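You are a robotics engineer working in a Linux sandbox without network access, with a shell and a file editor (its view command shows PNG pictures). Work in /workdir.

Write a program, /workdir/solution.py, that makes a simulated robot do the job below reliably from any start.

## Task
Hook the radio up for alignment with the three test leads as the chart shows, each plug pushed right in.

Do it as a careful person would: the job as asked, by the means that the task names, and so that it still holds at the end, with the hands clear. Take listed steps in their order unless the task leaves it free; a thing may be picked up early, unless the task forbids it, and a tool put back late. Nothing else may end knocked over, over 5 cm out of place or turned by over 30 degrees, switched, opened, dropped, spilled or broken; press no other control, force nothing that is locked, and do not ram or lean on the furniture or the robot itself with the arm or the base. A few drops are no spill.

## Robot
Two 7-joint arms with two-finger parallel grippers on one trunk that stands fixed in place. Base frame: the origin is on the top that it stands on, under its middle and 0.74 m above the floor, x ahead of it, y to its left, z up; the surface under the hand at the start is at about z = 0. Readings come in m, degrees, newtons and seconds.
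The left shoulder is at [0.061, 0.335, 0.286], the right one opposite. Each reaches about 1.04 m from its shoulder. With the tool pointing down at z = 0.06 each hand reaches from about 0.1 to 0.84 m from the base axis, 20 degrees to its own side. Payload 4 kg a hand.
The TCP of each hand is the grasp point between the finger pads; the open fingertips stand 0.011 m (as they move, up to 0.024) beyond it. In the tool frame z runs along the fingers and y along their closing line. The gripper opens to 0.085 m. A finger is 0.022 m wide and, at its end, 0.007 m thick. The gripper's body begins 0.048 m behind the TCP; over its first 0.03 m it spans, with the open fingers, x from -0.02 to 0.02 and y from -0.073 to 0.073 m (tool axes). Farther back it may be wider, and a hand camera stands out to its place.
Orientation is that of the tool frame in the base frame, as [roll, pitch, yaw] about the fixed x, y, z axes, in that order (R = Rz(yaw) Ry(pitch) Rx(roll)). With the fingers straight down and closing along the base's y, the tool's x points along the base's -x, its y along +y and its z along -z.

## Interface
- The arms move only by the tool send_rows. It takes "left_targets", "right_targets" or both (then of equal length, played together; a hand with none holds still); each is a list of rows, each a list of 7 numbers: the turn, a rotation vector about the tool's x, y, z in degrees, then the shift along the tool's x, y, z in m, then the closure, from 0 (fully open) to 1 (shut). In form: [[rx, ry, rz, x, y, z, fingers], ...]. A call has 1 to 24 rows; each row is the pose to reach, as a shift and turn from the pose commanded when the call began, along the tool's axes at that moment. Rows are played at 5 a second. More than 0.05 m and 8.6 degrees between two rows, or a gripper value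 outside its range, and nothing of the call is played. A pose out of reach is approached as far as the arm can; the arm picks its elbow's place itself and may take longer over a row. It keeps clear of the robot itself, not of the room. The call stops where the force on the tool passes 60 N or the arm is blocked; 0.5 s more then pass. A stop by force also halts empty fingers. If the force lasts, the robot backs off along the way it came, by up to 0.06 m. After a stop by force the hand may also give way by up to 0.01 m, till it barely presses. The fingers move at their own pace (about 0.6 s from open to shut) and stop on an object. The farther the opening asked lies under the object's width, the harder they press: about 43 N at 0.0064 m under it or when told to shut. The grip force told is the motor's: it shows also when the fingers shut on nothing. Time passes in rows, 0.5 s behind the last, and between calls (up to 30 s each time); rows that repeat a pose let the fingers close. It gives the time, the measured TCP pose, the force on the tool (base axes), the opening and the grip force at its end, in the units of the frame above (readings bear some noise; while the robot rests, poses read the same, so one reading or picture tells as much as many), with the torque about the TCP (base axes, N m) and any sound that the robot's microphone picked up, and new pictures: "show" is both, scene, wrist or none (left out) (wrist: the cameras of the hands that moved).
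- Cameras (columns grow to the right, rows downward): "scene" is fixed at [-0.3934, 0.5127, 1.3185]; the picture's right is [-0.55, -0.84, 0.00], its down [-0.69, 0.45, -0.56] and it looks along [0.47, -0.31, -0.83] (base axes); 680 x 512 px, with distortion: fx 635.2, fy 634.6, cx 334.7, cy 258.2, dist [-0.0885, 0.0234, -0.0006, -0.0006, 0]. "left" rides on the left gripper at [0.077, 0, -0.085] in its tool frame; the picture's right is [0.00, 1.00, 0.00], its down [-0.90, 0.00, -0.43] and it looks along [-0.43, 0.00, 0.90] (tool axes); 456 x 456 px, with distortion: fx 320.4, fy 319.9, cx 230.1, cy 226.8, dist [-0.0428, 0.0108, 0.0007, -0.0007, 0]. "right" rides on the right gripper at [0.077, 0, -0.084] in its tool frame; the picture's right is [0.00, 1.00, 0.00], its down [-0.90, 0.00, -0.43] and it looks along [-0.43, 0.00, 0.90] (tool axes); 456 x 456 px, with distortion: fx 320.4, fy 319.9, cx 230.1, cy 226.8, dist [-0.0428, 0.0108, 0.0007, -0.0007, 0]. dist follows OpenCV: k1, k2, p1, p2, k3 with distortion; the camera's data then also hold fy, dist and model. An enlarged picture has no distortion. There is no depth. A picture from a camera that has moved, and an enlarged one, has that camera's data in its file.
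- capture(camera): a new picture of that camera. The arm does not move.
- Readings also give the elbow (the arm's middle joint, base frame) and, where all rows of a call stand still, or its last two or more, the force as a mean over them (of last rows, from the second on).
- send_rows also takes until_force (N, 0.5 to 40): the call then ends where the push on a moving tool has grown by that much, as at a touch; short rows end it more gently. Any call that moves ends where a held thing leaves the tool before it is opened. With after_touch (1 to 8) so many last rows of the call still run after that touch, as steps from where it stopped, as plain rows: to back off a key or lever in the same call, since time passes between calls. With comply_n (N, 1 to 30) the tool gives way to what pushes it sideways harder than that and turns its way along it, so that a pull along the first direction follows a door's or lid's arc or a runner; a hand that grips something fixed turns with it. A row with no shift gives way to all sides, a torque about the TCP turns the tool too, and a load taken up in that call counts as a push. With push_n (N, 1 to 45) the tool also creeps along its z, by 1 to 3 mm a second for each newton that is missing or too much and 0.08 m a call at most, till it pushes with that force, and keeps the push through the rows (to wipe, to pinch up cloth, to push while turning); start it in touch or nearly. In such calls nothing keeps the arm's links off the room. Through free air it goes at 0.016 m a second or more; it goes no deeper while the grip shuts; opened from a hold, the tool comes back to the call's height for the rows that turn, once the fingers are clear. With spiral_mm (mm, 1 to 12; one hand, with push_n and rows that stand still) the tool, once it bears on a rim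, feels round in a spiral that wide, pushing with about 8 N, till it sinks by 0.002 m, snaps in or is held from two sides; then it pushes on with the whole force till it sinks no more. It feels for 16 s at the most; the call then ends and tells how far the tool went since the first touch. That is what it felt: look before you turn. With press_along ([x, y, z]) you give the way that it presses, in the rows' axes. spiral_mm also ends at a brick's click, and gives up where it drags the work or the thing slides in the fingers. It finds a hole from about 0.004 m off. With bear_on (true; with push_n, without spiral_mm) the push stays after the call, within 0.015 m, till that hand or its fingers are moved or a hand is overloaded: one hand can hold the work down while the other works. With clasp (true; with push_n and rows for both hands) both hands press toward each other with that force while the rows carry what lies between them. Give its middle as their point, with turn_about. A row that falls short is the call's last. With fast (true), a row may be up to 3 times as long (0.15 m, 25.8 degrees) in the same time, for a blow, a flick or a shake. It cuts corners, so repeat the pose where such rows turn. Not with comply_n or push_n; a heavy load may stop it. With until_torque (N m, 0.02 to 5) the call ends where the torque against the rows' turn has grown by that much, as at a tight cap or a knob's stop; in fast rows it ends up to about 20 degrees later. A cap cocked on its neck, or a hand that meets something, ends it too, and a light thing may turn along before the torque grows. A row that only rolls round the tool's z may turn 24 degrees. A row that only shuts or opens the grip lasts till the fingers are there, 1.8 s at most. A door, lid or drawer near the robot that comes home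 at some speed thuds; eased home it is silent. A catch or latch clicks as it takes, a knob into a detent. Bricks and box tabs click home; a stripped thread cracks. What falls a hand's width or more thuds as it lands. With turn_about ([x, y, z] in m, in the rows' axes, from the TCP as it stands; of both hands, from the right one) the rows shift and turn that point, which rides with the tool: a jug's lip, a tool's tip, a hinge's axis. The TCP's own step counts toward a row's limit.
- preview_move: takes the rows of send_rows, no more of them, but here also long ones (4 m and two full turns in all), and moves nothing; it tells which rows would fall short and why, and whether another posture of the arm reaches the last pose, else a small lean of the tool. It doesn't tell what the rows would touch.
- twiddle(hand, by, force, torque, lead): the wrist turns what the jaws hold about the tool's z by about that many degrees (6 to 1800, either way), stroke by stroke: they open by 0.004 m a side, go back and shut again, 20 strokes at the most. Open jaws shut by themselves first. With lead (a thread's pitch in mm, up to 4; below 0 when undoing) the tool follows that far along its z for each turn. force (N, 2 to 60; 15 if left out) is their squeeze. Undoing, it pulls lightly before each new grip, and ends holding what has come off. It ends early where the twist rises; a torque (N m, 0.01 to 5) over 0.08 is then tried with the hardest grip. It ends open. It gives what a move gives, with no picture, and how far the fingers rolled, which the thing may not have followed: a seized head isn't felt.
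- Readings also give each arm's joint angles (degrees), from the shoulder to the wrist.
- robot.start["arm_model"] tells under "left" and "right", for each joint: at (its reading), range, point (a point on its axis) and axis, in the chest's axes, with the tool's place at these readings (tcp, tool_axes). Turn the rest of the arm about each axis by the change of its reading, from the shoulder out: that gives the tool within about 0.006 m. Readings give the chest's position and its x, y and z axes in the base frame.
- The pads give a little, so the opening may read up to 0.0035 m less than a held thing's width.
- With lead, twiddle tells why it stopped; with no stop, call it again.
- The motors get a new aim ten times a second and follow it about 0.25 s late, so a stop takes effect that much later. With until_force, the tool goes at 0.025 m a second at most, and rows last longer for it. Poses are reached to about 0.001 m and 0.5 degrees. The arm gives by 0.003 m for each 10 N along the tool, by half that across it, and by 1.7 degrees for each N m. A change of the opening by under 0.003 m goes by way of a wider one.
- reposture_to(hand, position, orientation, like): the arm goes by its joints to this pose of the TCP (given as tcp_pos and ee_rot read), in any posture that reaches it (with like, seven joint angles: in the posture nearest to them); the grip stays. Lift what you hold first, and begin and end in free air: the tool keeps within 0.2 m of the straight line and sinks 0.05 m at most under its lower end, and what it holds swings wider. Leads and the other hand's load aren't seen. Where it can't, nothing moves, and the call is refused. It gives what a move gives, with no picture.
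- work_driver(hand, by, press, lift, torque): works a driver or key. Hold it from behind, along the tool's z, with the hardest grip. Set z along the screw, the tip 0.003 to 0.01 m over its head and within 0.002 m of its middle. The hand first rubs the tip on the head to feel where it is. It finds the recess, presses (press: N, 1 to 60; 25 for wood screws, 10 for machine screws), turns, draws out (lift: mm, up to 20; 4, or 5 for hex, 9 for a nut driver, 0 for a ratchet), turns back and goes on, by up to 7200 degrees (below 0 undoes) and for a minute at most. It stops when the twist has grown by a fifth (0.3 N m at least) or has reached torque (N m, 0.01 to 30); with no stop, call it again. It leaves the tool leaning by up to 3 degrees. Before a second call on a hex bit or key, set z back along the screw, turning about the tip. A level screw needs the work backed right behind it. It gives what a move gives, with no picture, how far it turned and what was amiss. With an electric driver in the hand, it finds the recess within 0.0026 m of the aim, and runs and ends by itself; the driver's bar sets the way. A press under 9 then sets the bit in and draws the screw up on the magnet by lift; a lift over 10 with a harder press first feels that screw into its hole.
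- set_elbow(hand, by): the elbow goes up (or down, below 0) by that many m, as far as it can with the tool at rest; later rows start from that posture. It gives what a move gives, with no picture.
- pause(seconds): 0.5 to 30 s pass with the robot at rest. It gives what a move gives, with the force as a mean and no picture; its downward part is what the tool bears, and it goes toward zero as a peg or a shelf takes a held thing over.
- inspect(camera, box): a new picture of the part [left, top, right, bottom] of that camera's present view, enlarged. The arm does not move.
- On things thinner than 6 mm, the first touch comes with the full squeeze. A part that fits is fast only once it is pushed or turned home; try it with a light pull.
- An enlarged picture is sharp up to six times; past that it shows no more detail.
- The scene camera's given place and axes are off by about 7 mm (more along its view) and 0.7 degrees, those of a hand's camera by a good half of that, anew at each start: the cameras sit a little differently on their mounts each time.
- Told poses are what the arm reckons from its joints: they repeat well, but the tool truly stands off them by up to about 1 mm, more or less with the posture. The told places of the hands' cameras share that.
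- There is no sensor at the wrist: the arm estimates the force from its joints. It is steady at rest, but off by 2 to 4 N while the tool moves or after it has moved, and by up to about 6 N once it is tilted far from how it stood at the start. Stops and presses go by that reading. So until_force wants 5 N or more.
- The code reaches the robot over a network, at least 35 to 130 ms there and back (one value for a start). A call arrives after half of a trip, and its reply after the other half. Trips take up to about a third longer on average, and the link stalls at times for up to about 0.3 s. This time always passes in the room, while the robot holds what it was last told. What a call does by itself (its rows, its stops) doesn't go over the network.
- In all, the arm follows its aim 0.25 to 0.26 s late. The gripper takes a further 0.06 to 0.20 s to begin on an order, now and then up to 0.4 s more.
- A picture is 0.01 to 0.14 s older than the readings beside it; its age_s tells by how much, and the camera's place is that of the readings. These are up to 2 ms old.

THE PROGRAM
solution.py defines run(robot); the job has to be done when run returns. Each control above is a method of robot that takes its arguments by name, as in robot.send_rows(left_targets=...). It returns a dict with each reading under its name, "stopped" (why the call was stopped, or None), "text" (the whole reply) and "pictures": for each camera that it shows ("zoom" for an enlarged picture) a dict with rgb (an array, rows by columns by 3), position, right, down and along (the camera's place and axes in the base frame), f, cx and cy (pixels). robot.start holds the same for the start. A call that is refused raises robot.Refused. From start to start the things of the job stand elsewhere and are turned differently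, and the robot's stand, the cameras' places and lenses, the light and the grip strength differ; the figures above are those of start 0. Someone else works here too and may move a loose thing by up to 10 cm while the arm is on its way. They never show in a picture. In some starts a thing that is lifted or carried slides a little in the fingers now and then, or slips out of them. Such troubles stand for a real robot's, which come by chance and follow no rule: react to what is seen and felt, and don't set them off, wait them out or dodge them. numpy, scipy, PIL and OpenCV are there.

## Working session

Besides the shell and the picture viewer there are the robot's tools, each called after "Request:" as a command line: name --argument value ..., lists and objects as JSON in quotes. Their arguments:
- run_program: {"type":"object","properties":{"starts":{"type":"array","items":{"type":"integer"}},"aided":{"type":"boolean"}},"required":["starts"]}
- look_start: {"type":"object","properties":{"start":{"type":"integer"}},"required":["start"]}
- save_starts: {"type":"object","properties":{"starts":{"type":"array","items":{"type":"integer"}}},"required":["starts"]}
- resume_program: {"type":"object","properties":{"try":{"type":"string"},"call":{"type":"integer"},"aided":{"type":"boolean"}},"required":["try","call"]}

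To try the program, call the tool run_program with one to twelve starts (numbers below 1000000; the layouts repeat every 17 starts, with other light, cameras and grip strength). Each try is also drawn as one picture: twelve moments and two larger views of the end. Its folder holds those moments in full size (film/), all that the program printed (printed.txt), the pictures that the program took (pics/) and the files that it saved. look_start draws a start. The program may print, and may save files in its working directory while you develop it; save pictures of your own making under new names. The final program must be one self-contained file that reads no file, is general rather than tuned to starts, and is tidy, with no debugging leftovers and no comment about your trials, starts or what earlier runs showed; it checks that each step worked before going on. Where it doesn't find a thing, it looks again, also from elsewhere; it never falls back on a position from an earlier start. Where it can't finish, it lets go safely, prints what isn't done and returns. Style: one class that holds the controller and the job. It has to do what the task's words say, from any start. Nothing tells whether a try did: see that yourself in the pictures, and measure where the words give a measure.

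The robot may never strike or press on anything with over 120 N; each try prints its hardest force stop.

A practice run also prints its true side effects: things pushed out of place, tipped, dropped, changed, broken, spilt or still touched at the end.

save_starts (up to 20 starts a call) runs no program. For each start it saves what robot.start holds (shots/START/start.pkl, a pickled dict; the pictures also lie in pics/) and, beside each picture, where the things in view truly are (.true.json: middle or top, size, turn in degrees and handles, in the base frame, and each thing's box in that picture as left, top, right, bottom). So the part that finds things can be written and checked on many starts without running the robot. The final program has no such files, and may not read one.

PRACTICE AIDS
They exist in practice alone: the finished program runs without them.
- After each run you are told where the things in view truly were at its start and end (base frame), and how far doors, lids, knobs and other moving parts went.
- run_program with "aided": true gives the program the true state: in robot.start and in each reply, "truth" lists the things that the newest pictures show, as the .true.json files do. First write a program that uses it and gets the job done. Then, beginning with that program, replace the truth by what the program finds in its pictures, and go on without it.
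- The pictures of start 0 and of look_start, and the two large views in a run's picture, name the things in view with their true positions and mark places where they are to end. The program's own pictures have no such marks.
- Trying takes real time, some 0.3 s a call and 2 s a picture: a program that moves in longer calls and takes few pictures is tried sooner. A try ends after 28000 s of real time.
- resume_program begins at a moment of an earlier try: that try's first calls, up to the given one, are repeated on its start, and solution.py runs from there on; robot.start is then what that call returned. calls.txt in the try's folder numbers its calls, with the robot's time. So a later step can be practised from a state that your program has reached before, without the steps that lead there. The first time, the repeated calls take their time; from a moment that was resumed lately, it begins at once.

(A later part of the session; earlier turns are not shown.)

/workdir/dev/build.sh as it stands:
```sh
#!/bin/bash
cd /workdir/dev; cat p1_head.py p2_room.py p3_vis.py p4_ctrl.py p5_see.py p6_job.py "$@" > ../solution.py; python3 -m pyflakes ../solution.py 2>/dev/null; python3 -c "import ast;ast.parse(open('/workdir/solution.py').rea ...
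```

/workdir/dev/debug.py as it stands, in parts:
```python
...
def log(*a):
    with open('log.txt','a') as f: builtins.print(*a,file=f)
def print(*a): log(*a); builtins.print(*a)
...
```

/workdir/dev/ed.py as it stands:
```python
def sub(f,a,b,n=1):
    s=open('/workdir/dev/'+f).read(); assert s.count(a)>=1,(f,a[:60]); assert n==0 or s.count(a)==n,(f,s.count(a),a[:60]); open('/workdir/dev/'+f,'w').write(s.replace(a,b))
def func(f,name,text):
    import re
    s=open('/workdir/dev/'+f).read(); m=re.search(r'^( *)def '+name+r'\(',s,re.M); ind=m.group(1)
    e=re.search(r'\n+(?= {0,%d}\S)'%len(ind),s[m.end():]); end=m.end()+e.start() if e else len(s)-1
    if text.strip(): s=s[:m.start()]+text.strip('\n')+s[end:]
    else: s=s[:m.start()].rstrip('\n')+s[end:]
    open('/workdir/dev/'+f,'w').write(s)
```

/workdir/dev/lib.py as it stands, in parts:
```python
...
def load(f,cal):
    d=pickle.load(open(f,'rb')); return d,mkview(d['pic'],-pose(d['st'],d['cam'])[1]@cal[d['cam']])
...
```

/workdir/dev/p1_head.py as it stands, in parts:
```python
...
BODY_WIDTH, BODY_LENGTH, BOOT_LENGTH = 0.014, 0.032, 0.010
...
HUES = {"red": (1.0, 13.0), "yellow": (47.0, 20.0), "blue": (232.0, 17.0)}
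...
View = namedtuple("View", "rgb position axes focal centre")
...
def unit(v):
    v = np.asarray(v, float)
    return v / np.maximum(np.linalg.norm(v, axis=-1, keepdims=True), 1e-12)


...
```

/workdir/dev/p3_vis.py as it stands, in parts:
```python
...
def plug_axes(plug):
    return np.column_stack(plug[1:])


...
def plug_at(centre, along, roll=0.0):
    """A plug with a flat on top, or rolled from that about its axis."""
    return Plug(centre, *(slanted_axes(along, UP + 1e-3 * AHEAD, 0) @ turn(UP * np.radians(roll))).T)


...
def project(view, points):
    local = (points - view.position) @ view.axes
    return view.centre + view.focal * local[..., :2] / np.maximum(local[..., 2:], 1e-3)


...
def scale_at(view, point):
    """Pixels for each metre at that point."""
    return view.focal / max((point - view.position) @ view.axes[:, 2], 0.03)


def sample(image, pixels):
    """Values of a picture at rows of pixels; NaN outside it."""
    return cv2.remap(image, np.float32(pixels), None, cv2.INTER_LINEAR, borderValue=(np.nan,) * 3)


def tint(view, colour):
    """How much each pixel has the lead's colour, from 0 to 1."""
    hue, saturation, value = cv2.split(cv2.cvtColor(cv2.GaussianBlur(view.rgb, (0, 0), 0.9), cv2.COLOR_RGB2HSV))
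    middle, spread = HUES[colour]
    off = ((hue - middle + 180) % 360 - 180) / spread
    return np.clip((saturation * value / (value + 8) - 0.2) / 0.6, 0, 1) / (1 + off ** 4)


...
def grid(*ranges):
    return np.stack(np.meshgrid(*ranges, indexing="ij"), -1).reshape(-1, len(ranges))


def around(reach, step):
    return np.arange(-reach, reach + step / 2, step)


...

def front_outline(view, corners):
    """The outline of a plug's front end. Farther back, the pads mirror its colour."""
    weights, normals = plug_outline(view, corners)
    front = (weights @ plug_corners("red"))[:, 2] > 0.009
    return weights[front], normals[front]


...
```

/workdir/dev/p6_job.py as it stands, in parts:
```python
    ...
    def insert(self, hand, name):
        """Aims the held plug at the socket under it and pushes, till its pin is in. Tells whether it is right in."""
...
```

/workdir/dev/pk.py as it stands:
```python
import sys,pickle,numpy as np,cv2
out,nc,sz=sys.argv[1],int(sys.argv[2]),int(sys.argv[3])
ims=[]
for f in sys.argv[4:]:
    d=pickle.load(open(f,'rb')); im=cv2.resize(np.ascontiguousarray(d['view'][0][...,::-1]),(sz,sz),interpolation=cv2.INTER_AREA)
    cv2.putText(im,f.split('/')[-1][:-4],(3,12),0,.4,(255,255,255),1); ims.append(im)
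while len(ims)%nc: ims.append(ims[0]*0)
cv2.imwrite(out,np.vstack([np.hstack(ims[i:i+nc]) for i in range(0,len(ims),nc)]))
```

View /workdir/dev/v.png

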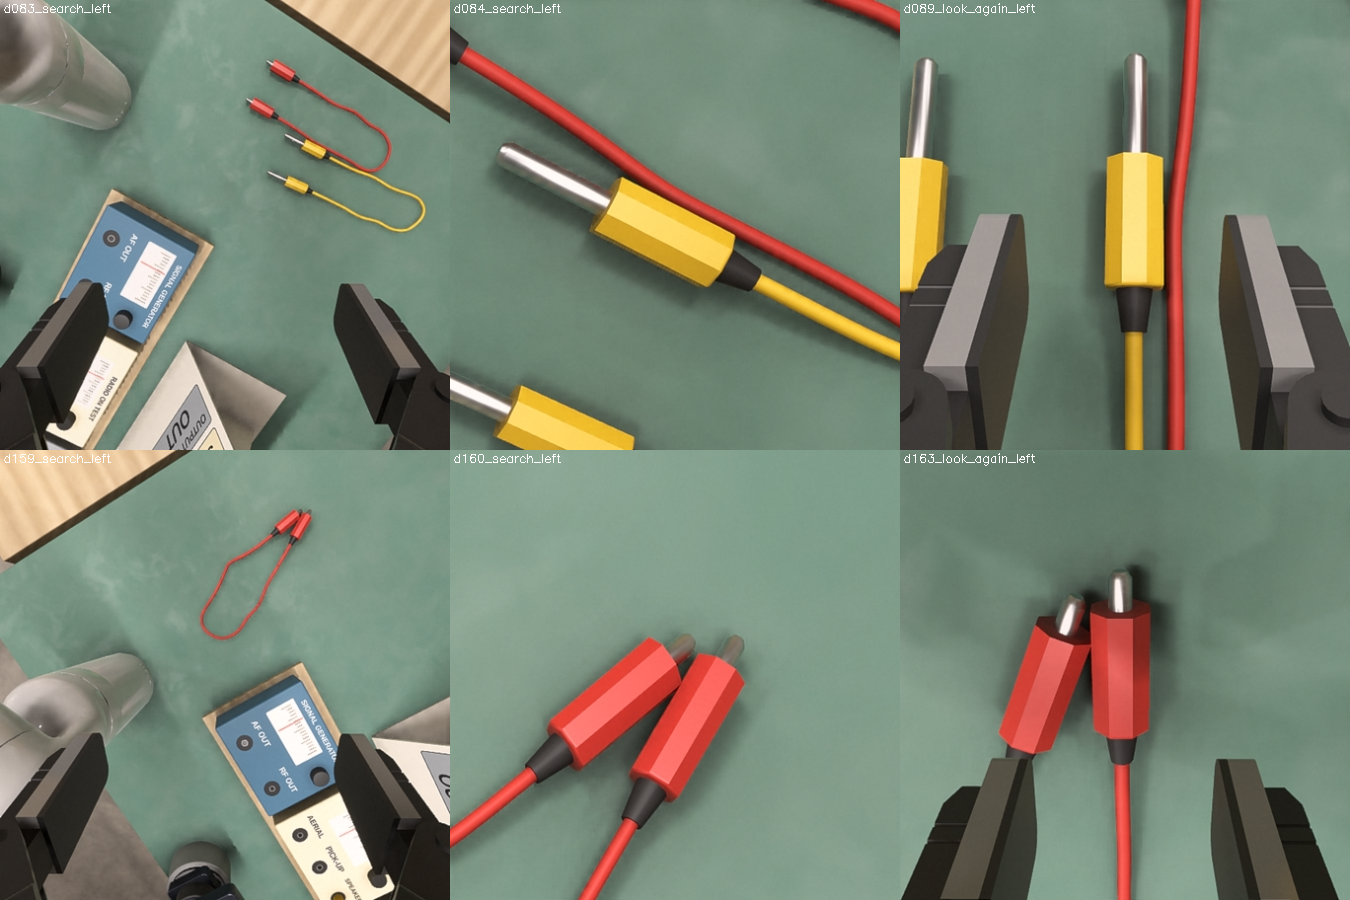

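```bash
cd /workdir && cat dev/layouts.txt | cut -c1-260; cat dev/lib.py dev/rep.py; python3 -c "print(9011%17)"; grep -B3 -A3 thud runs/021_start9011/log.txt | cut -c1-150
```

```text
0 cam [-0.3934  0.5127  1.3185] 635.2 (512, 680, 3) L [0.4338, 0.1538, 0.2838] [180.0, 0.0, -179.9] R [0.4193, -0.1888, 0.3813] [180.0, 0.0, -180.0] [-0.0001, -0.0, 0.2859] [0.06, 0.33, -0.1283] 320.4 (456, 456, 3)
     blue plug [0.278, -0.582, 0.007] [0.014, 0.014, 0.072] -91.0
     blue plug [0.279, -0.527, 0.007] [0.014, 0.014, 0.072] -91.0
     hook-up chart [0.446, -0.091, 0.133] [0.42, 0.193, 0.265] -89.0
     output meter [0.229, -0.22, 0.046] [0.18, 0.13, 0.068] -91.0
     portable radio [0.234, -0.025, 0.046] [0.18, 0.13, 0.068] -91.0
     red plug [0.16, 0.415, 0.007] [0.014, 0.014, 0.052] -88.0
     red plug [0.162, 0.36, 0.007] [0.014, 0.014, 0.052] -88.0
     signal generator [0.239, 0.155, 0.046] [0.15, 0.13, 0.068] -91.0
     test board [0.232, -0.113, 0.006] [0.7, 0.17, 0.012] -91.0
     test speaker [0.225, -0.39, 0.04] [0.13, 0.13, 0.056] -91.0
     yellow plug [0.254, 0.326, 0.007] [0.014, 0.014, 0.072] -119.0
     yellow plug [0.282, 0.374, 0.007] [0.014, 0.014, 0.072] -120.0
1 cam [-0.2303 -0.564   0.9678] 451.1 (512, 680, 3) L [0.4151, 0.198, 0.2749] [-180.0, 0.0, -180.0] R [0.2576, -0.6151, 0.3073] [180.0, 0.1, 179.9] [0.0, 0.0, 0.2855] [0.06, 0.33, -0.1283] 320.4 (456, 456, 3)
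     blue plug [0.117, -0.516, 0.007] [0.014, 0.014, 0.072] -63.0
     blue plug [0.142, -0.565, 0.007] [0.014, 0.014, 0.072] -63.0
     hook-up chart [0.44, -0.143, 0.133] [0.42, 0.193, 0.265] -91.0
     portable radio [0.223, -0.035, 0.046] [0.18, 0.13, 0.068] -90.0
     red plug [0.264, 0.485, 0.007] [0.014, 0.014, 0.052] -89.0
     red plug [0.266, 0.43, 0.007] [0.014, 0.014, 0.052] -89.0
     signal generator [0.222, 0.145, 0.046] [0.15, 0.13, 0.068] -90.0
     test speaker [0.225, -0.4, 0.04] [0.13, 0.13, 0.056] -90.0
     yellow plug [0.347, 0.419, 0.007] [0.014, 0.014, 0.072] -85.0
     yellow plug [0.353, 0.365, 0.007] [0.014, 0.014, 0.072] -83.0
2 cam [-0.2496  0.6752  1.0695] 482.7 (512, 680, 3) L [0.2072, 0.7821, 0.296] [-179.9, 0.0, -179.9] R [0.376, 0.014, 0.3416] [-180.0, 0.0, 180.0] [0.0001, 0.0, 0.286] [0.06, 0.33, -0.1283] 320.4 (456, 456, 3)
     blue plug [0.167, -0.415, 0.007] [0.014, 0.014, 0.072] -64.0
     blue plug [0.192, -0.464, 0.007] [0.014, 0.014, 0.072] -64.0
     folded blue t-shirt [0.238, 0.988, 0.029] [0.286, 0.372, 0.02] -89.0
     folded blue t-shirt [0.245, 0.991, 0.009] [0.286, 0.372, 0.02] -91.0
     hook-up chart [0.444, 0.036, 0.133] [0.42, 0.193, 0.265] -91.0
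     output meter [0.23, -0.052, 0.046] [0.18, 0.13, 0.068] -90.0
     portable radio [0.23, 0.143, 0.046] [0.18, 0.13, 0.068] -90.0
     red plug [0.167, 0.576, 0.007] [0.014, 0.014, 0.052] -120.0
     red plug [0.195, 0.624, 0.007] [0.014, 0.014, 0.052] -120.0
     test board [0.23, 0.055, 0.006] [0.7, 0.17, 0.012] -90.0
     test speaker [0.23, -0.222, 0.04] [0.13, 0.13, 0.056] -90.0
     yellow plug [0.308, 0.546, 0.007] [0.014, 0.014, 0.072] -84.0
     yellow plug [0.314, 0.492, 0.007] [0.014, 0.014, 0.072] -84.0
3 cam [-0.0947  0.0071  0.7977] 375.1 (512, 680, 3) L [0.0985, 0.7996, 0.2859] [-179.9, 0.0, -180.0] R [0.3762, 0.0084, 0.3638] [180.0, 0.0, -180.0] [0.0001, -0.0002, 0.2858] [0.06, 0.33, -0.1283] 320.4 (456, 456, 3)
     blue plug [0.342, -0.44, 0.007] [0.014, 0.014, 0.072] -68.0
     blue plug [0.363, -0.491, 0.007] [0.014, 0.014, 0.072] -68.0
     folded blue t-shirt [0.239, 0.938, 0.029] [0.286, 0.372, 0.02] -89.0
     folded blue t-shirt [0.246, 0.941, 0.009] [0.286, 0.372, 0.02] -91.0
     hook-up chart [0.44, 0.068, 0.133] [0.42, 0.193, 0.265] -89.0
     output meter [0.225, -0.117, 0.046] [0.18, 0.13, 0.068] -91.0
     portable radio [0.229, 0.077, 0.046] [0.18, 0.13, 0.068] -91.0
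     red plug [0.249, 0.554, 0.007] [0.014, 0.014, 0.052] -102.0
     red plug [0.251, 0.602, 0.007] [0.014, 0.014, 0.052] -102.0
     signal generator [0.234, 0.257, 0.046] [0.15, 0.13, 0.068] -91.0
     test board [0.227, -0.01, 0.006] [0.7, 0.17, 0.012] -91.0
     yellow plug [0.152, 0.526, 0.007] [0.014, 0.014, 0.072] -61.0
4 cam [-0.1299  0.2334  1.2025] 505.2 (512, 680, 3) L [0.4579, 0.432, 0.3135] [-180.0, -0.1, -180.0] R [0.3727, -0.0475, 0.3076] [180.0, -0.3, -179.8] [0.0002, -0.0001, 0.2857] [0.06, 0.33, -0.1283] 320.4 (456, 456, 3)
     blue plug [0.313, -0.514, 0.007] [0.014, 0.014, 0.072] -108.0
     blue plug [0.33, -0.462, 0.007] [0.014, 0.014, 0.072] -108.0
     hook-up chart [0.444, 0.137, 0.133] [0.42, 0.193, 0.265] -91.0
     output meter [0.231, -0.116, 0.046] [0.18, 0.13, 0.068] -89.0
     portable radio [0.229, 0.079, 0.046] [0.18, 0.13, 0.068] -89.0
     red plug [0.31, 0.602, 0.007] [0.014, 0.014, 0.052] -82.0
     red plug [0.318, 0.548, 0.007] [0.014, 0.014, 0.052] -82.0
     signal generator [0.227, 0.259, 0.046] [0.15, 0.13, 0.068] -89.0
     test board [0.23, -0.009, 0.006] [0.7, 0.17, 0.012] -89.0
     test speaker [0.233, -0.286, 0.04] [0.13, 0.13, 0.056] -89.0
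     yellow plug [0.327, 0.473, 0.007] [0.014, 0.014, 0.072] -75.0
     yellow plug [0.341, 0.42, 0.007] [0.014, 0.014, 0.072] -75.0
5 cam [-0.0903  0.0049  0.8015] 368.2 (512, 680, 3) L [0.3495, 0.4633, 0.3553] [180.0, 0.1, -180.0] R [0.3759, -0.006, 0.3315] [-180.0, 0.0, 180.0] [-0.0002, -0.0, 0.2859] [0.06, 0.33, -0.1283] 320.4 (456, 456, 3)
     blue plug [0.175, -0.432, 0.007] [0.014, 0.014, 0.072] -99.0
     hook-up chart [0.453, 0.086, 0.133] [0.42, 0.193, 0.265] -92.0
     output meter [0.225, -0.1, 0.046] [0.18, 0.13, 0.068] -90.0
     portable radio [0.225, 0.095, 0.046] [0.18, 0.13, 0.068] -90.0
     red plug [0.194, 0.566, 0.007] [0.014, 0.014, 0.052] -93.0
     red plug [0.197, 0.621, 0.007] [0.014, 0.014, 0.052] -93.0
     signal generator [0.225, 0.275, 0.046] [0.15, 0.13, 0.068] -90.0
     test board [0.225, 0.007, 0.006] [0.7, 0.17, 0.012] -90.0
     test speaker [0.224, -0.27, 0.04] [0.13, 0.13, 0.056] -90.0
     yellow plug [0.196, 0.455, 0.007] [0.014, 0.014, 0.072] -115.0
     yellow plug [0.22, 0.504, 0.007] [0.014, 0.014, 0.072] -115.0
6 cam [-0.4103  1.0036  0.607 ] 610.9 (512, 680, 3) L [0.0623, 0.6761, 0.3259] [-180.0, 0.0, 180.0] R [0.3724, 0.0535, 0.3057] [180.0, 0.0, -180.0] [0.0001, -0.0, 0.2858] [0.06, 0.33, -0.1283] 320.4 (456, 456, 3)
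     blue plug [0.174, -0.349, 0.007] [0.014, 0.014, 0.072] -54.0
     blue plug [0.206, -0.393, 0.007] [0.014, 0.014, 0.072] -54.0
     hook-up chart [0.439, 0.123, 0.133] [0.42, 0.193, 0.265] -89.0
     output meter [0.236, 0.01, 0.046] [0.18, 0.13, 0.068] -90.0
     portable radio [0.234, 0.205, 0.046] [0.18, 0.13, 0.068] -90.0
     red plug [0.351, 0.705, 0.007] [0.014, 0.014, 0.052] -67.0
     red plug [0.373, 0.654, 0.007] [0.014, 0.014, 0.052] -67.0
     signal generator [0.233, 0.385, 0.046] [0.15, 0.13, 0.068] -90.0
     test board [0.235, 0.117, 0.006] [0.7, 0.17, 0.012] -90.0
     test speaker [0.237, -0.16, 0.04] [0.13, 0.13, 0.056] -90.0
     yellow plug [0.129, 0.612, 0.007] [0.014, 0.014, 0.072] -76.0
     yellow plug [0.143, 0.558, 0.007] [0.014, 0.014, 0.072] -76.0
7 cam [-0.278  -0.3659  1.0396] 476.0 (512, 680, 3) L [0.065, 0.8014, 0.2732] [-180.0, 0.0, 180.0] R [0.3756, 0.0127, 0.331] [-180.0, 0.0, -179.9] [-0.0, -0.0, 0.2857] [0.06, 0.33, -0.1283] 320.4 (456, 456, 3)
     blue plug [0.349, -0.34, 0.007] [0.014, 0.014, 0.072] -88.0
     blue plug [0.351, -0.395, 0.007] [0.014, 0.014, 0.072] -88.0
     folded blue t-shirt [0.239, 1.038, 0.029] [0.286, 0.372, 0.02] -89.0
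     folded blue t-shirt [0.246, 1.041, 0.009] [0.286, 0.372, 0.02] -91.0
     hook-up chart [0.436, 0.136, 0.133] [0.42, 0.193, 0.265] -88.0
     output meter [0.23, 0.013, 0.046] [0.18, 0.13, 0.068] -90.0
     portable radio [0.23, 0.208, 0.046] [0.18, 0.13, 0.068] -90.0
     red plug [0.111, 0.622, 0.007] [0.014, 0.014, 0.052] -113.0
     red plug [0.133, 0.673, 0.007] [0.014, 0.014, 0.052] -113.0
     test board [0.23, 0.12, 0.006] [0.7, 0.17, 0.012] -90.0
     test speaker [0.23, -0.157, 0.04] [0.13, 0.13, 0.056] -90.0
     yellow plug [0.36, 0.545, 0.007] [0.014, 0.014, 0.072] -121.0
     yellow plug [0.389, 0.592, 0.007] [0.014, 0.014, 0.072] -121.0
8 cam [-0.1566  0.2628  1.2255] 525.3 (512, 680, 3) L [0.0623, 0.6762, 0.3608] [-180.0, 0.0, 179.9] R [0.3748, 0.022, 0.3484] [-179.9, -0.1, -179.9] [-0.0001, -0.0002, 0.2859] [0.06, 0.33, -0.1283] 320.4 (456, 456, 3)
     blue plug [0.332, -0.362, 0.007] [0.014, 0.014, 0.072] -108.0
     blue plug [0.349, -0.31, 0.007] [0.014, 0.014, 0.072] -108.0
     hook-up chart [0.449, 0.125, 0.133] [0.42, 0.193, 0.265] -96.0
     output meter [0.229, -0.029, 0.046] [0.18, 0.13, 0.068] -89.0
     portable radio [0.226, 0.166, 0.046] [0.18, 0.13, 0.068] -89.0
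     red plug [0.317, 0.641, 0.007] [0.014, 0.014, 0.052] -109.0
     red plug [0.335, 0.693, 0.007] [0.014, 0.014, 0.052] -109.0
     test board [0.227, 0.078, 0.006] [0.7, 0.17, 0.012] -89.0
     test speaker [0.231, -0.199, 0.04] [0.13, 0.13, 0.056] -89.0
     yellow plug [0.116, 0.563, 0.007] [0.014, 0.014, 0.072] -94.0
     yellow plug [0.12, 0.618, 0.007] [0.014, 0.014, 0.072] -94.0
9 cam [-9.520e-02 -4.000e-04  7.969e-01] 288.7 (512, 680, 3) L [0.4859, 0.2432, 0.2868] [-179.9, 0.0, -180.0] R [0.3611, -0.1056, 0.3779] [-180.0, 0.0, -179.9] [-0.0002, -0.0001, 0.2858] [0.06, 0.33, -0.1283] 320.4 (456, 456, 3)
     blue plug [0.266, -0.548, 0.007] [0.014, 0.014, 0.072] -122.0
     blue plug [0.295, -0.502, 0.007] [0.014, 0.014, 0.072] -122.0
     hook-up chart [0.446, -0.121, 0.133] [0.42, 0.193, 0.265] -91.0
     output meter [0.229, -0.19, 0.046] [0.18, 0.13, 0.068] -90.0
     portable radio [0.23, 0.005, 0.046] [0.18, 0.13, 0.068] -90.0
     red plug [0.257, 0.509, 0.007] [0.014, 0.014, 0.052] -56.0
     red plug [0.29, 0.465, 0.007] [0.014, 0.014, 0.052] -55.0
     signal generator [0.231, 0.185, 0.046] [0.15, 0.13, 0.068] -90.0
     test board [0.23, -0.083, 0.006] [0.7, 0.17, 0.012] -90.0
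     test speaker [0.228, -0.36, 0.04] [0.13, 0.13, 0.056] -90.0
     yellow plug [0.176, 0.412, 0.007] [0.014, 0.014, 0.072] -57.0
     yellow plug [0.206, 0.366, 0.007] [0.014, 0.014, 0.072] -57.0
10 cam [-0.0995 -0.0206  0.7962] 283.5 (512, 680, 3) L [0.4519, 0.0842, 0.335] [-180.0, 0.0, -180.0] R [0.1439, -0.6642, 0.3439] [-179.9, 0.0, 180.0] [0.0001, -0.0, 0.2857] [0.06, 0.33, -0.1283] 320.4 (456, 456, 3)
     blue plug [0.194, -0.647, 0.007] [0.014, 0.014, 0.072] -57.0
     blue plug [0.224, -0.693, 0.007] [0.014, 0.014, 0.072] -57.0
     hook-up chart [0.45, -0.2, 0.133] [0.42, 0.193, 0.265] -93.0
     portable radio [0.233, -0.123, 0.046] [0.18, 0.13, 0.068] -89.0
     red plug [0.322, 0.354, 0.007] [0.014, 0.014, 0.052] -129.0
     red plug [0.357, 0.397, 0.007] [0.014, 0.014, 0.052] -129.0
     signal generator [0.231, 0.057, 0.046] [0.15, 0.13, 0.068] -89.0
     test speaker [0.238, -0.488, 0.04] [0.13, 0.13, 0.056] -89.0
     yellow plug [0.134, 0.241, 0.007] [0.014, 0.014, 0.072] -116.0
     yellow plug [0.158, 0.291, 0.007] [0.014, 0.014, 0.072] -116.0
11 cam [-0.3719  0.5453  0.8319] 597.5 (512, 680, 3) L [0.4127, 0.202, 0.342] [-179.9, 0.1, 180.0] R [0.4357, -0.1463, 0.3507] [180.0, 0.0, 180.0] [-0.0, 0.0, 0.2857] [0.06, 0.33, -0.1283] 320.4 (456, 456, 3)
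     blue plug [0.266, -0.596, 0.007] [0.014, 0.014, 0.072] -97.0
     blue plug [0.273, -0.541, 0.007] [0.014, 0.014, 0.072] -97.0
     hook-up chart [0.448, -0.056, 0.133] [0.42, 0.193, 0.265] -87.0
     output meter [0.231, -0.213, 0.046] [0.18, 0.13, 0.068] -91.0
     portable radio [0.233, -0.018, 0.046] [0.18, 0.13, 0.068] -91.0
     red plug [0.265, 0.452, 0.007] [0.014, 0.014, 0.052] -114.0
     red plug [0.291, 0.502, 0.007] [0.014, 0.014, 0.052] -112.0
     signal generator [0.235, 0.162, 0.046] [0.15, 0.13, 0.068] -91.0
     test board [0.233, -0.106, 0.006] [0.7, 0.17, 0.012] -91.0
     test speaker [0.229, -0.383, 0.04] [0.13, 0.13, 0.056] -91.0
     yellow plug [0.26, 0.407, 0.007] [0.014, 0.014, 0.072] -91.0
     yellow plug [0.264, 0.351, 0.007] [0.014, 0.014, 0.072] -84.0
12 cam [-0.2498  0.5412  0.8531] 522.2 (512, 680, 3) L [0.4597, 0.0232, 0.3828] [-179.9, 0.2, -179.9] R [0.2344, -0.6276, 0.3577] [180.0, 0.0, 179.9] [0.0002, 0.0001, 0.2858] [0.06, 0.33, -0.1283] 320.4 (456, 456, 3)
     blue plug [0.26, -0.648, 0.007] [0.014, 0.014, 0.072] -62.0
     blue plug [0.286, -0.697, 0.007] [0.014, 0.014, 0.072] -62.0
     hook-up chart [0.435, -0.148, 0.133] [0.42, 0.193, 0.265] -93.0
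     portable radio [0.223, -0.108, 0.046] [0.18, 0.13, 0.068] -90.0
     red plug [0.124, 0.218, 0.007] [0.014, 0.014, 0.052] -87.0
     signal generator [0.222, 0.072, 0.046] [0.15, 0.13, 0.068] -90.0
     test speaker [0.225, -0.473, 0.04] [0.13, 0.13, 0.056] -90.0
     yellow plug [0.329, 0.27, 0.007] [0.014, 0.014, 0.072] -115.0
     yellow plug [0.353, 0.32, 0.007] [0.014, 0.014, 0.072] -115.0
13 cam [-0.2296 -0.4843  1.0165] 472.6 (512, 680, 3) L [0.4112, 0.4814, 0.2779] [180.0, -0.1, -180.0] R [0.3872, -0.454, 0.351] [179.9, 0.0, -180.0] [-0.0001, -0.0001, 0.2856] [0.06, 0.33, -0.1283] 320.4 (456, 456, 3)
     blue plug [0.191, -0.478, 0.007] [0.014, 0.014, 0.072] -64.0
     blue plug [0.215, -0.528, 0.007] [0.014, 0.014, 0.072] -64.0
     red plug [0.243, 0.556, 0.007] [0.014, 0.014, 0.052] -125.0
     red plug [0.275, 0.601, 0.007] [0.014, 0.014, 0.052] -125.0
     signal generator [0.223, 0.263, 0.046] [0.15, 0.13, 0.068] -89.0
     test speaker [0.232, -0.282, 0.04] [0.13, 0.13, 0.056] -89.0
     yellow plug [0.245, 0.42, 0.007] [0.014, 0.014, 0.072] -109.0
     yellow plug [0.263, 0.472, 0.007] [0.014, 0.014, 0.072] -109.0
     yellow polishing cloth [0.569, 0.76, 0.017] None None
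14 cam [-0.1428 -0.013   1.202 ] 473.0 (512, 680, 3) L [0.4164, 0.1939, 0.3299] [180.0, -0.1, -180.0] R [0.2526, -0.6172, 0.3701] [-180.0, 0.0, -180.0] [0.0001, -0.0002, 0.2859] [0.06, 0.33, -0.1283] 320.4 (456, 456, 3)
     blue plug [0.135, -0.568, 0.007] [0.014, 0.014, 0.072] -54.0
     blue plug [0.167, -0.613, 0.007] [0.014, 0.014, 0.072] -54.0
     hook-up chart [0.448, -0.016, 0.133] [0.42, 0.193, 0.265] -97.0
     portable radio [0.226, 0.002, 0.046] [0.18, 0.13, 0.068] -90.0
     red plug [0.284, 0.462, 0.007] [0.014, 0.014, 0.052] -125.0
     red plug [0.316, 0.507, 0.007] [0.014, 0.014, 0.052] -125.0
     signal generator [0.227, 0.182, 0.046] [0.15, 0.13, 0.068] -90.0
     test speaker [0.224, -0.363, 0.04] [0.13, 0.13, 0.056] -90.0
     yellow plug [0.26, 0.325, 0.007] [0.014, 0.014, 0.072] -118.0
     yellow plug [0.286, 0.374, 0.007] [0.014, 0.014, 0.072] -118.0
15 cam [-0.2602  0.7134  1.3268] 576.7 (512, 680, 3) L [0.4136, 0.1989, 0.3746] [-179.9, -0.1, 180.0] R [0.4457, -0.1135, 0.3152] [-180.0, 0.1, 180.0] [0.0001, 0.0, 0.2858] [0.06, 0.33, -0.1283] 320.4 (456, 456, 3)
     blue plug [0.336, -0.599, 0.007] [0.014, 0.014, 0.072] -117.0
     blue plug [0.361, -0.55, 0.007] [0.014, 0.014, 0.072] -117.0
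     hook-up chart [0.449, -0.078, 0.133] [0.42, 0.193, 0.265] -93.0
     output meter [0.235, -0.193, 0.046] [0.18, 0.13, 0.068] -90.0
     portable radio [0.236, 0.002, 0.046] [0.18, 0.13, 0.068] -90.0
     red plug [0.233, 0.458, 0.007] [0.014, 0.014, 0.052] -105.0
     red plug [0.247, 0.511, 0.007] [0.014, 0.014, 0.052] -105.0
     signal generator [0.236, 0.182, 0.046] [0.15, 0.13, 0.068] -90.0
     test board [0.236, -0.086, 0.006] [0.7, 0.17, 0.012] -90.0
     test speaker [0.235, -0.363, 0.04] [0.13, 0.13, 0.056] -90.0
     yellow plug [0.277, 0.342, 0.007] [0.014, 0.014, 0.072] -114.0
     yellow plug [0.299, 0.392, 0.007] [0.014, 0.014, 0.072] -114.0
16 cam [-0.3723  0.4936  0.89  ] 538.3 (512, 680, 3) L [0.4008, 0.225, 0.3615] [-180.0, 0.0, 180.0] R [0.3384, -0.542, 0.3635] [-179.9, 0.0, -180.0] [0.0, 0.0, 0.2857] [0.06, 0.33, -0.1283] 320.4 (456, 456, 3)
     blue plug [0.17, -0.592, 0.007] [0.014, 0.014, 0.072] -115.0
     blue plug [0.194, -0.542, 0.007] [0.014, 0.014, 0.072] -115.0
     hook-up chart [0.453, -0.021, 0.133] [0.42, 0.193, 0.265] -85.0
     portable radio [0.224, 0.006, 0.046] [0.18, 0.13, 0.068] -90.0
     red plug [0.321, 0.519, 0.007] [0.014, 0.014, 0.052] -79.0
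     red plug [0.331, 0.465, 0.007] [0.014, 0.014, 0.052] -79.0
     signal generator [0.225, 0.186, 0.046] [0.15, 0.13, 0.068] -90.0
     test speaker [0.222, -0.359, 0.04] [0.13, 0.13, 0.056] -90.0
     yellow plug [0.372, 0.358, 0.007] [0.014, 0.014, 0.072] -115.0
     yellow plug [0.396, 0.408, 0.007] [0.014, 0.014, 0.072] -115.0
import pickle,glob,json,sys,time
for _f in ('p1_head','p2_room','p3_vis'): exec(compile(open(f'/workdir/dev/{_f}.py').read(),_f,'exec'))
np.set_printoptions(suppress=True,linewidth=200,precision=2)
def mkview(p,shift=np.zeros(3)):
    rgb=p['rgb']
    if 'dist' in p:
        K=np.array([[p['f'],0,p['cx']],[0,p['fy'],p['cy']],[0,0,1]]); K2=K.copy(); K2[1,1]=p['f']
        rgb=cv2.undistort(rgb,K,np.array(p['dist']),None,K2)
    A=picture_axes(p)
    return View(np.float32(rgb),np.array(p['position'])+shift,A,p['f'],np.array([p['cx'],p['cy']]))
def pose(st,h): return np.array(st[h+'_tcp_pos']),Rotation.from_euler('xyz',st[h+'_ee_rot'],degrees=True).as_matrix()
def draw(view,shapes,text='',gamma=.7,size=None):
    im=np.ascontiguousarray((255*(view.rgb[...,::-1]/255)**gamma).astype(np.uint8))
    for c in shapes:
        w,n=(plug_outline if len(c)==64 else outline)(view,c)
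        for p in project(view,w@c): cv2.circle(im,tuple(int(round(x*16)) for x in np.clip(p,-1e4,1e4)),10,(0,255,0),-1,cv2.LINE_AA,4)
    if size: im=cv2.resize(im,(size,size),interpolation=cv2.INTER_AREA)
    cv2.putText(im,text,(3,12),0,.4,(255,0,255),1); return im
def mont(ims,nc,out='/workdir/dev/v.png'):
    ims=list(ims)
    while len(ims)%nc: ims.append(ims[0]*0)
    cv2.imwrite(out,np.vstack([np.hstack(ims[i:i+nc]) for i in range(0,len(ims),nc)]))
def tplaces(T):
    out={}
    for t in T:
        for k in INSTRUMENTS:
            if k in t['name']: out[k]=np.array([*t['centre'][:2],t.get('yaw',0)+90])
    return out
def tsock(places,name):
    k,o=SOCKETS[name]; return placed(places[k],np.array([SOCKET_ROW,o,PANEL_HEIGHT]))
def calib(run):
    out={}
    for h,k in (('right',2),('left',5)):
        d=pickle.load(open(glob.glob(f'{run}/d00{k}_*')[0],'rb')); out[h]=see_fingers(mkview(d['pic']),*pose(d['st'],h))
    return out
def load(f,cal):
    d=pickle.load(open(f,'rb')); return d,mkview(d['pic'],-pose(d['st'],d['cam'])[1]@cal[d['cam']])
def tplugs(T,colour):
    out=[]
    for t in T:
        if t['name']==colour+' plug':
            ti=np.radians(t['tilt']); d=heading(t['yaw']+270)*np.sin(ti)-UP*np.cos(ti)
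            if t['tilt']<30: d=-UP
            out.append((plug_at(np.array(t['centre'])-d*(PIN_LENGTH[colour]-.01)/2,d),t))
    return out
DBG={}
def tplace(T,name):
    t=[t for t in T if t['name']==name][0]; return np.array([*t['centre'][:2],t['yaw']+90])
def tchart(T):
    pl=tplace(T,'hook-up chart'); return np.r_[placed(pl,np.array([-.0965,0,0]))[:2],pl[2]]
import sys
ARGS=sys.argv[1:]; sys.argv=['x']+[a for a in ARGS if a=='-v']
exec(open('/workdir/dev/mock.py').read())
def replay(f):
    d=pickle.load(open(f,'rb')); k=K(M(0)); k.note=[]
    for n in ('colour','places','board','chart','mounts','seated','opening'): setattr(k,n,d[n])
    k.held={h:g and Plug(*g) for h,g in d['held'].items()}; k.state.update(d['st']); k.robot.st.update(d['st']); return k
1
      see_plug [356.5 420.4   7.1] [-1.   -0.08 -0.  ] 0.92
   feel [ 0.2  0.2 -0.2] [-1.3  0.4  1.6]
 STEP after call 90 yellow
   ! 92 159.9 None thud, thud 0.0139 0.0337
  #90 159.9 left lift the lead [0.285 0.391 0.53 ] way 150 q [  -4  -25   27   91  -19   93 -123] w 0.0139 cpu 0.6
  #92 169.5 left offer the lead [ 0.299 -0.19   0.531] way 90 q [  38   18  -29   56   -7   76 -153] w 0.0139 cpu 0.5
  #95 174.5 right watch the hanging plug [ 0.321 -0.304  0.37 ] way 75 q [ 16   2  40 101 -24  97 -50] w 0.0609 cpu 0.3
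```

```bash
cd /workdir && python3 - <<'E'
import sys; sys.path.insert(0,'dev')
from ed import *
sub('p3_vis.py','''def front_outline(''','''def see_clutter(view, plug):
    """Points round a lying plug where a cable or another plug shows."""
    local = grid([0.0], around(0.05, 0.002), around(0.05, 0.002))
    own = np.abs(local[:, 1]) < np.where(local[:, 2] < BODY_LENGTH / 2 + 0.006, 0.0095, 0.005)
    points = plug.centre + local[~own] @ plug_axes(plug_at(plug.centre, plug.along)).T
    wide = np.ones((int(0.04 * scale_at(view, plug.centre)),) * 2)
    shade = np.max([cv2.morphologyEx(tint(view, colour), cv2.MORPH_TOPHAT, wide) for colour in HUES], 0)
    return points[sample(shade, project(view, points)[None])[0] > 0.5]


def front_outline(''')
E
cat > dev/t.py <<'E'
exec(open('/workdir/dev/lib.py').read())
import re
for D in sorted(glob.glob('/workdir/runs/02[129]_*'),key=lambda d:int(d.split('start')[1])%17):
    L=open(D+'/log.txt').read().splitlines(); out=[]
    for i,l in enumerate(L[:-1]):
        m=re.match(r'\s+look (\d+) (search|look_again) (\w+)',l)
        if m and 'see_plug' in L[i+1]:
            v=[float(x) for x in re.findall(r'-?\d+\.\d*',L[i+1])]
            if v[6]<.65: continue
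            d=pickle.load(open(f'{D}/d{int(m[1]):03d}_{m[2]}_{m[3]}.pkl','rb')); view=View(*d['view']); view=view._replace(rgb=np.float32(view.rgb))
            p=plug_at(np.array(v[:3])/1000,unit(v[3:6])); P=(see_clutter(view,p)-p.centre)@plug_axes(p)
            n=((abs(P[:,1])<.025)&(abs(P[:,2]+.004)<.018)).sum(); n2=((abs(P[:,1])<.025)&(abs(P[:,2])<.03)).sum()
            out.append(d['colour'][0]+('S' if m[2]=='search' else 'L')+(f'{n}/{n2}' if n2 else ''))
    print(int(D.split('start')[1])%17,D[14:],*out)
E
python3 dev/t.py
```

```text
0 022_start19006 bS bS bL yS0/21 yS yL1/25 rS rS rL
0 021_start500004 bS bS bL yS0/19 yS yL1/25 rS rS rL
1 029_start35004 bS bS bL yS18/37 yS yL23/42 rS101/102 rL98/101 rS75/76 rL99/101 rS82/83 rL100/103 rS83/84 rL98/101 rS85/86 rL98/100 rS80/81 rL98/101 rS86/87 rL99/101 rS84/85 rL100/102 rS82/83 rL98/100 rS84/85 rL98/100 rS85/86 rL99/102 rS57/58 rL67/111 rL98/101 rL98/100 rS85/86 rL98/99 rS66/67 rL98/100
1 021_start9011 bS bS bL yS yS19/39 yL23/42 rS8/35 rS rL
2 022_start18005 rS rS rL
2 022_start7006 rS rS rL bS bS bL yS yS yL
2 029_start18005 rS rS rL bS bS bL yS yS yL
2 021_start7006 rS rS rL bS bS bL
3 029_start34003 bS bS bL rS9/37 rS29/29 rL28/28 yS yS yL
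3 021_start4015 bS bS bL rS31/31 rS9/36 rL28/28 yS yS yL1/1
4 022_start17004 bS bS bL rS rL yS yS yL
5 029_start33002 bS bS bL rS rS rL yS yS yL
6 029_start41010 rS rS rL bS bS bL yS yS yL
6 021_start11022 rS rS rL bS bS bL yS yS yL
6 022_start16003 rS rS rL bS bS bL yS yS yL
7 029_start32001 rS rS rL bS bS bL yS yS yL
8 022_start15002 rS rS rL bS bS bL yS yS yL
8 029_start40009 rS rS rL bS bS bL yS yS yL
9 029_start31000 bS bS bL yS yS yL rS rS rL
9 021_start6010 bS bS bL yS yS yL rS rS rL
10 029_start39008 bS bS bL yS yS yL rS rS rL
10 021_start8017 bS bS bL yS yS yL rS rS rL
10 022_start14001 bS bS bL yS yS yL rS rS rL
11 022_start22009 bS bS bL yS yS yL rS rS rL
11 021_start12030 bS bS bL yS yS yL rS rS rL
12 029_start38007 bS bS bL yS0/20 yS yL rS rS rL
12 022_start13000 bS bS bL yS0/20 yS yL rS rS rL
12 021_start5010 bS bS bL yS yS0/20 yL rS rS rL
13 022_start21008 bS bS bL rS rS rL yS yS yL
14 029_start37006 bS bS bL yS yS yL rS rS rL
15 021_start1001 bS bS bL yS yS yL rS rS rL rS0/10 rL38/64
15 021_start3024 bS bS bL yS yS yL rS rS rL
15 022_start1001 bS bS bL yS yS yL rS rS rL
15 022_start20007 bS bS bL yS yS yL rS rS rL
16 021_start2005 bS bS bL yS yS yL rS rS rL
16 029_start36005 bS bS bL yS yS yL rS rS rL
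```

```bash
cd /workdir && D=runs/029_start34003; F=$(ls $D/d0[7-9]*search* $D/d0[7-9]*look_again*); G=$(ls runs/022_start19006/d0[7-9]*search* runs/022_start19006/d0[7-9]*look_again*); echo $F $G; python3 dev/pk.py dev/v.png 4 360 $F $G; ls -la dev/v.png
```

```text
runs/029_start34003/d086_search_left.pkl runs/029_start34003/d087_search_left.pkl runs/029_start34003/d088_search_left.pkl runs/029_start34003/d091_look_again_left.pkl runs/022_start19006/d080_search_left.pkl runs/022_start19006/d081_search_left.pkl runs/022_start19006/d082_search_left.pkl runs/022_start19006/d085_look_again_left.pkl
-rw-r--r-- 1 agent agent 1370625 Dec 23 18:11 dev/v.png
```

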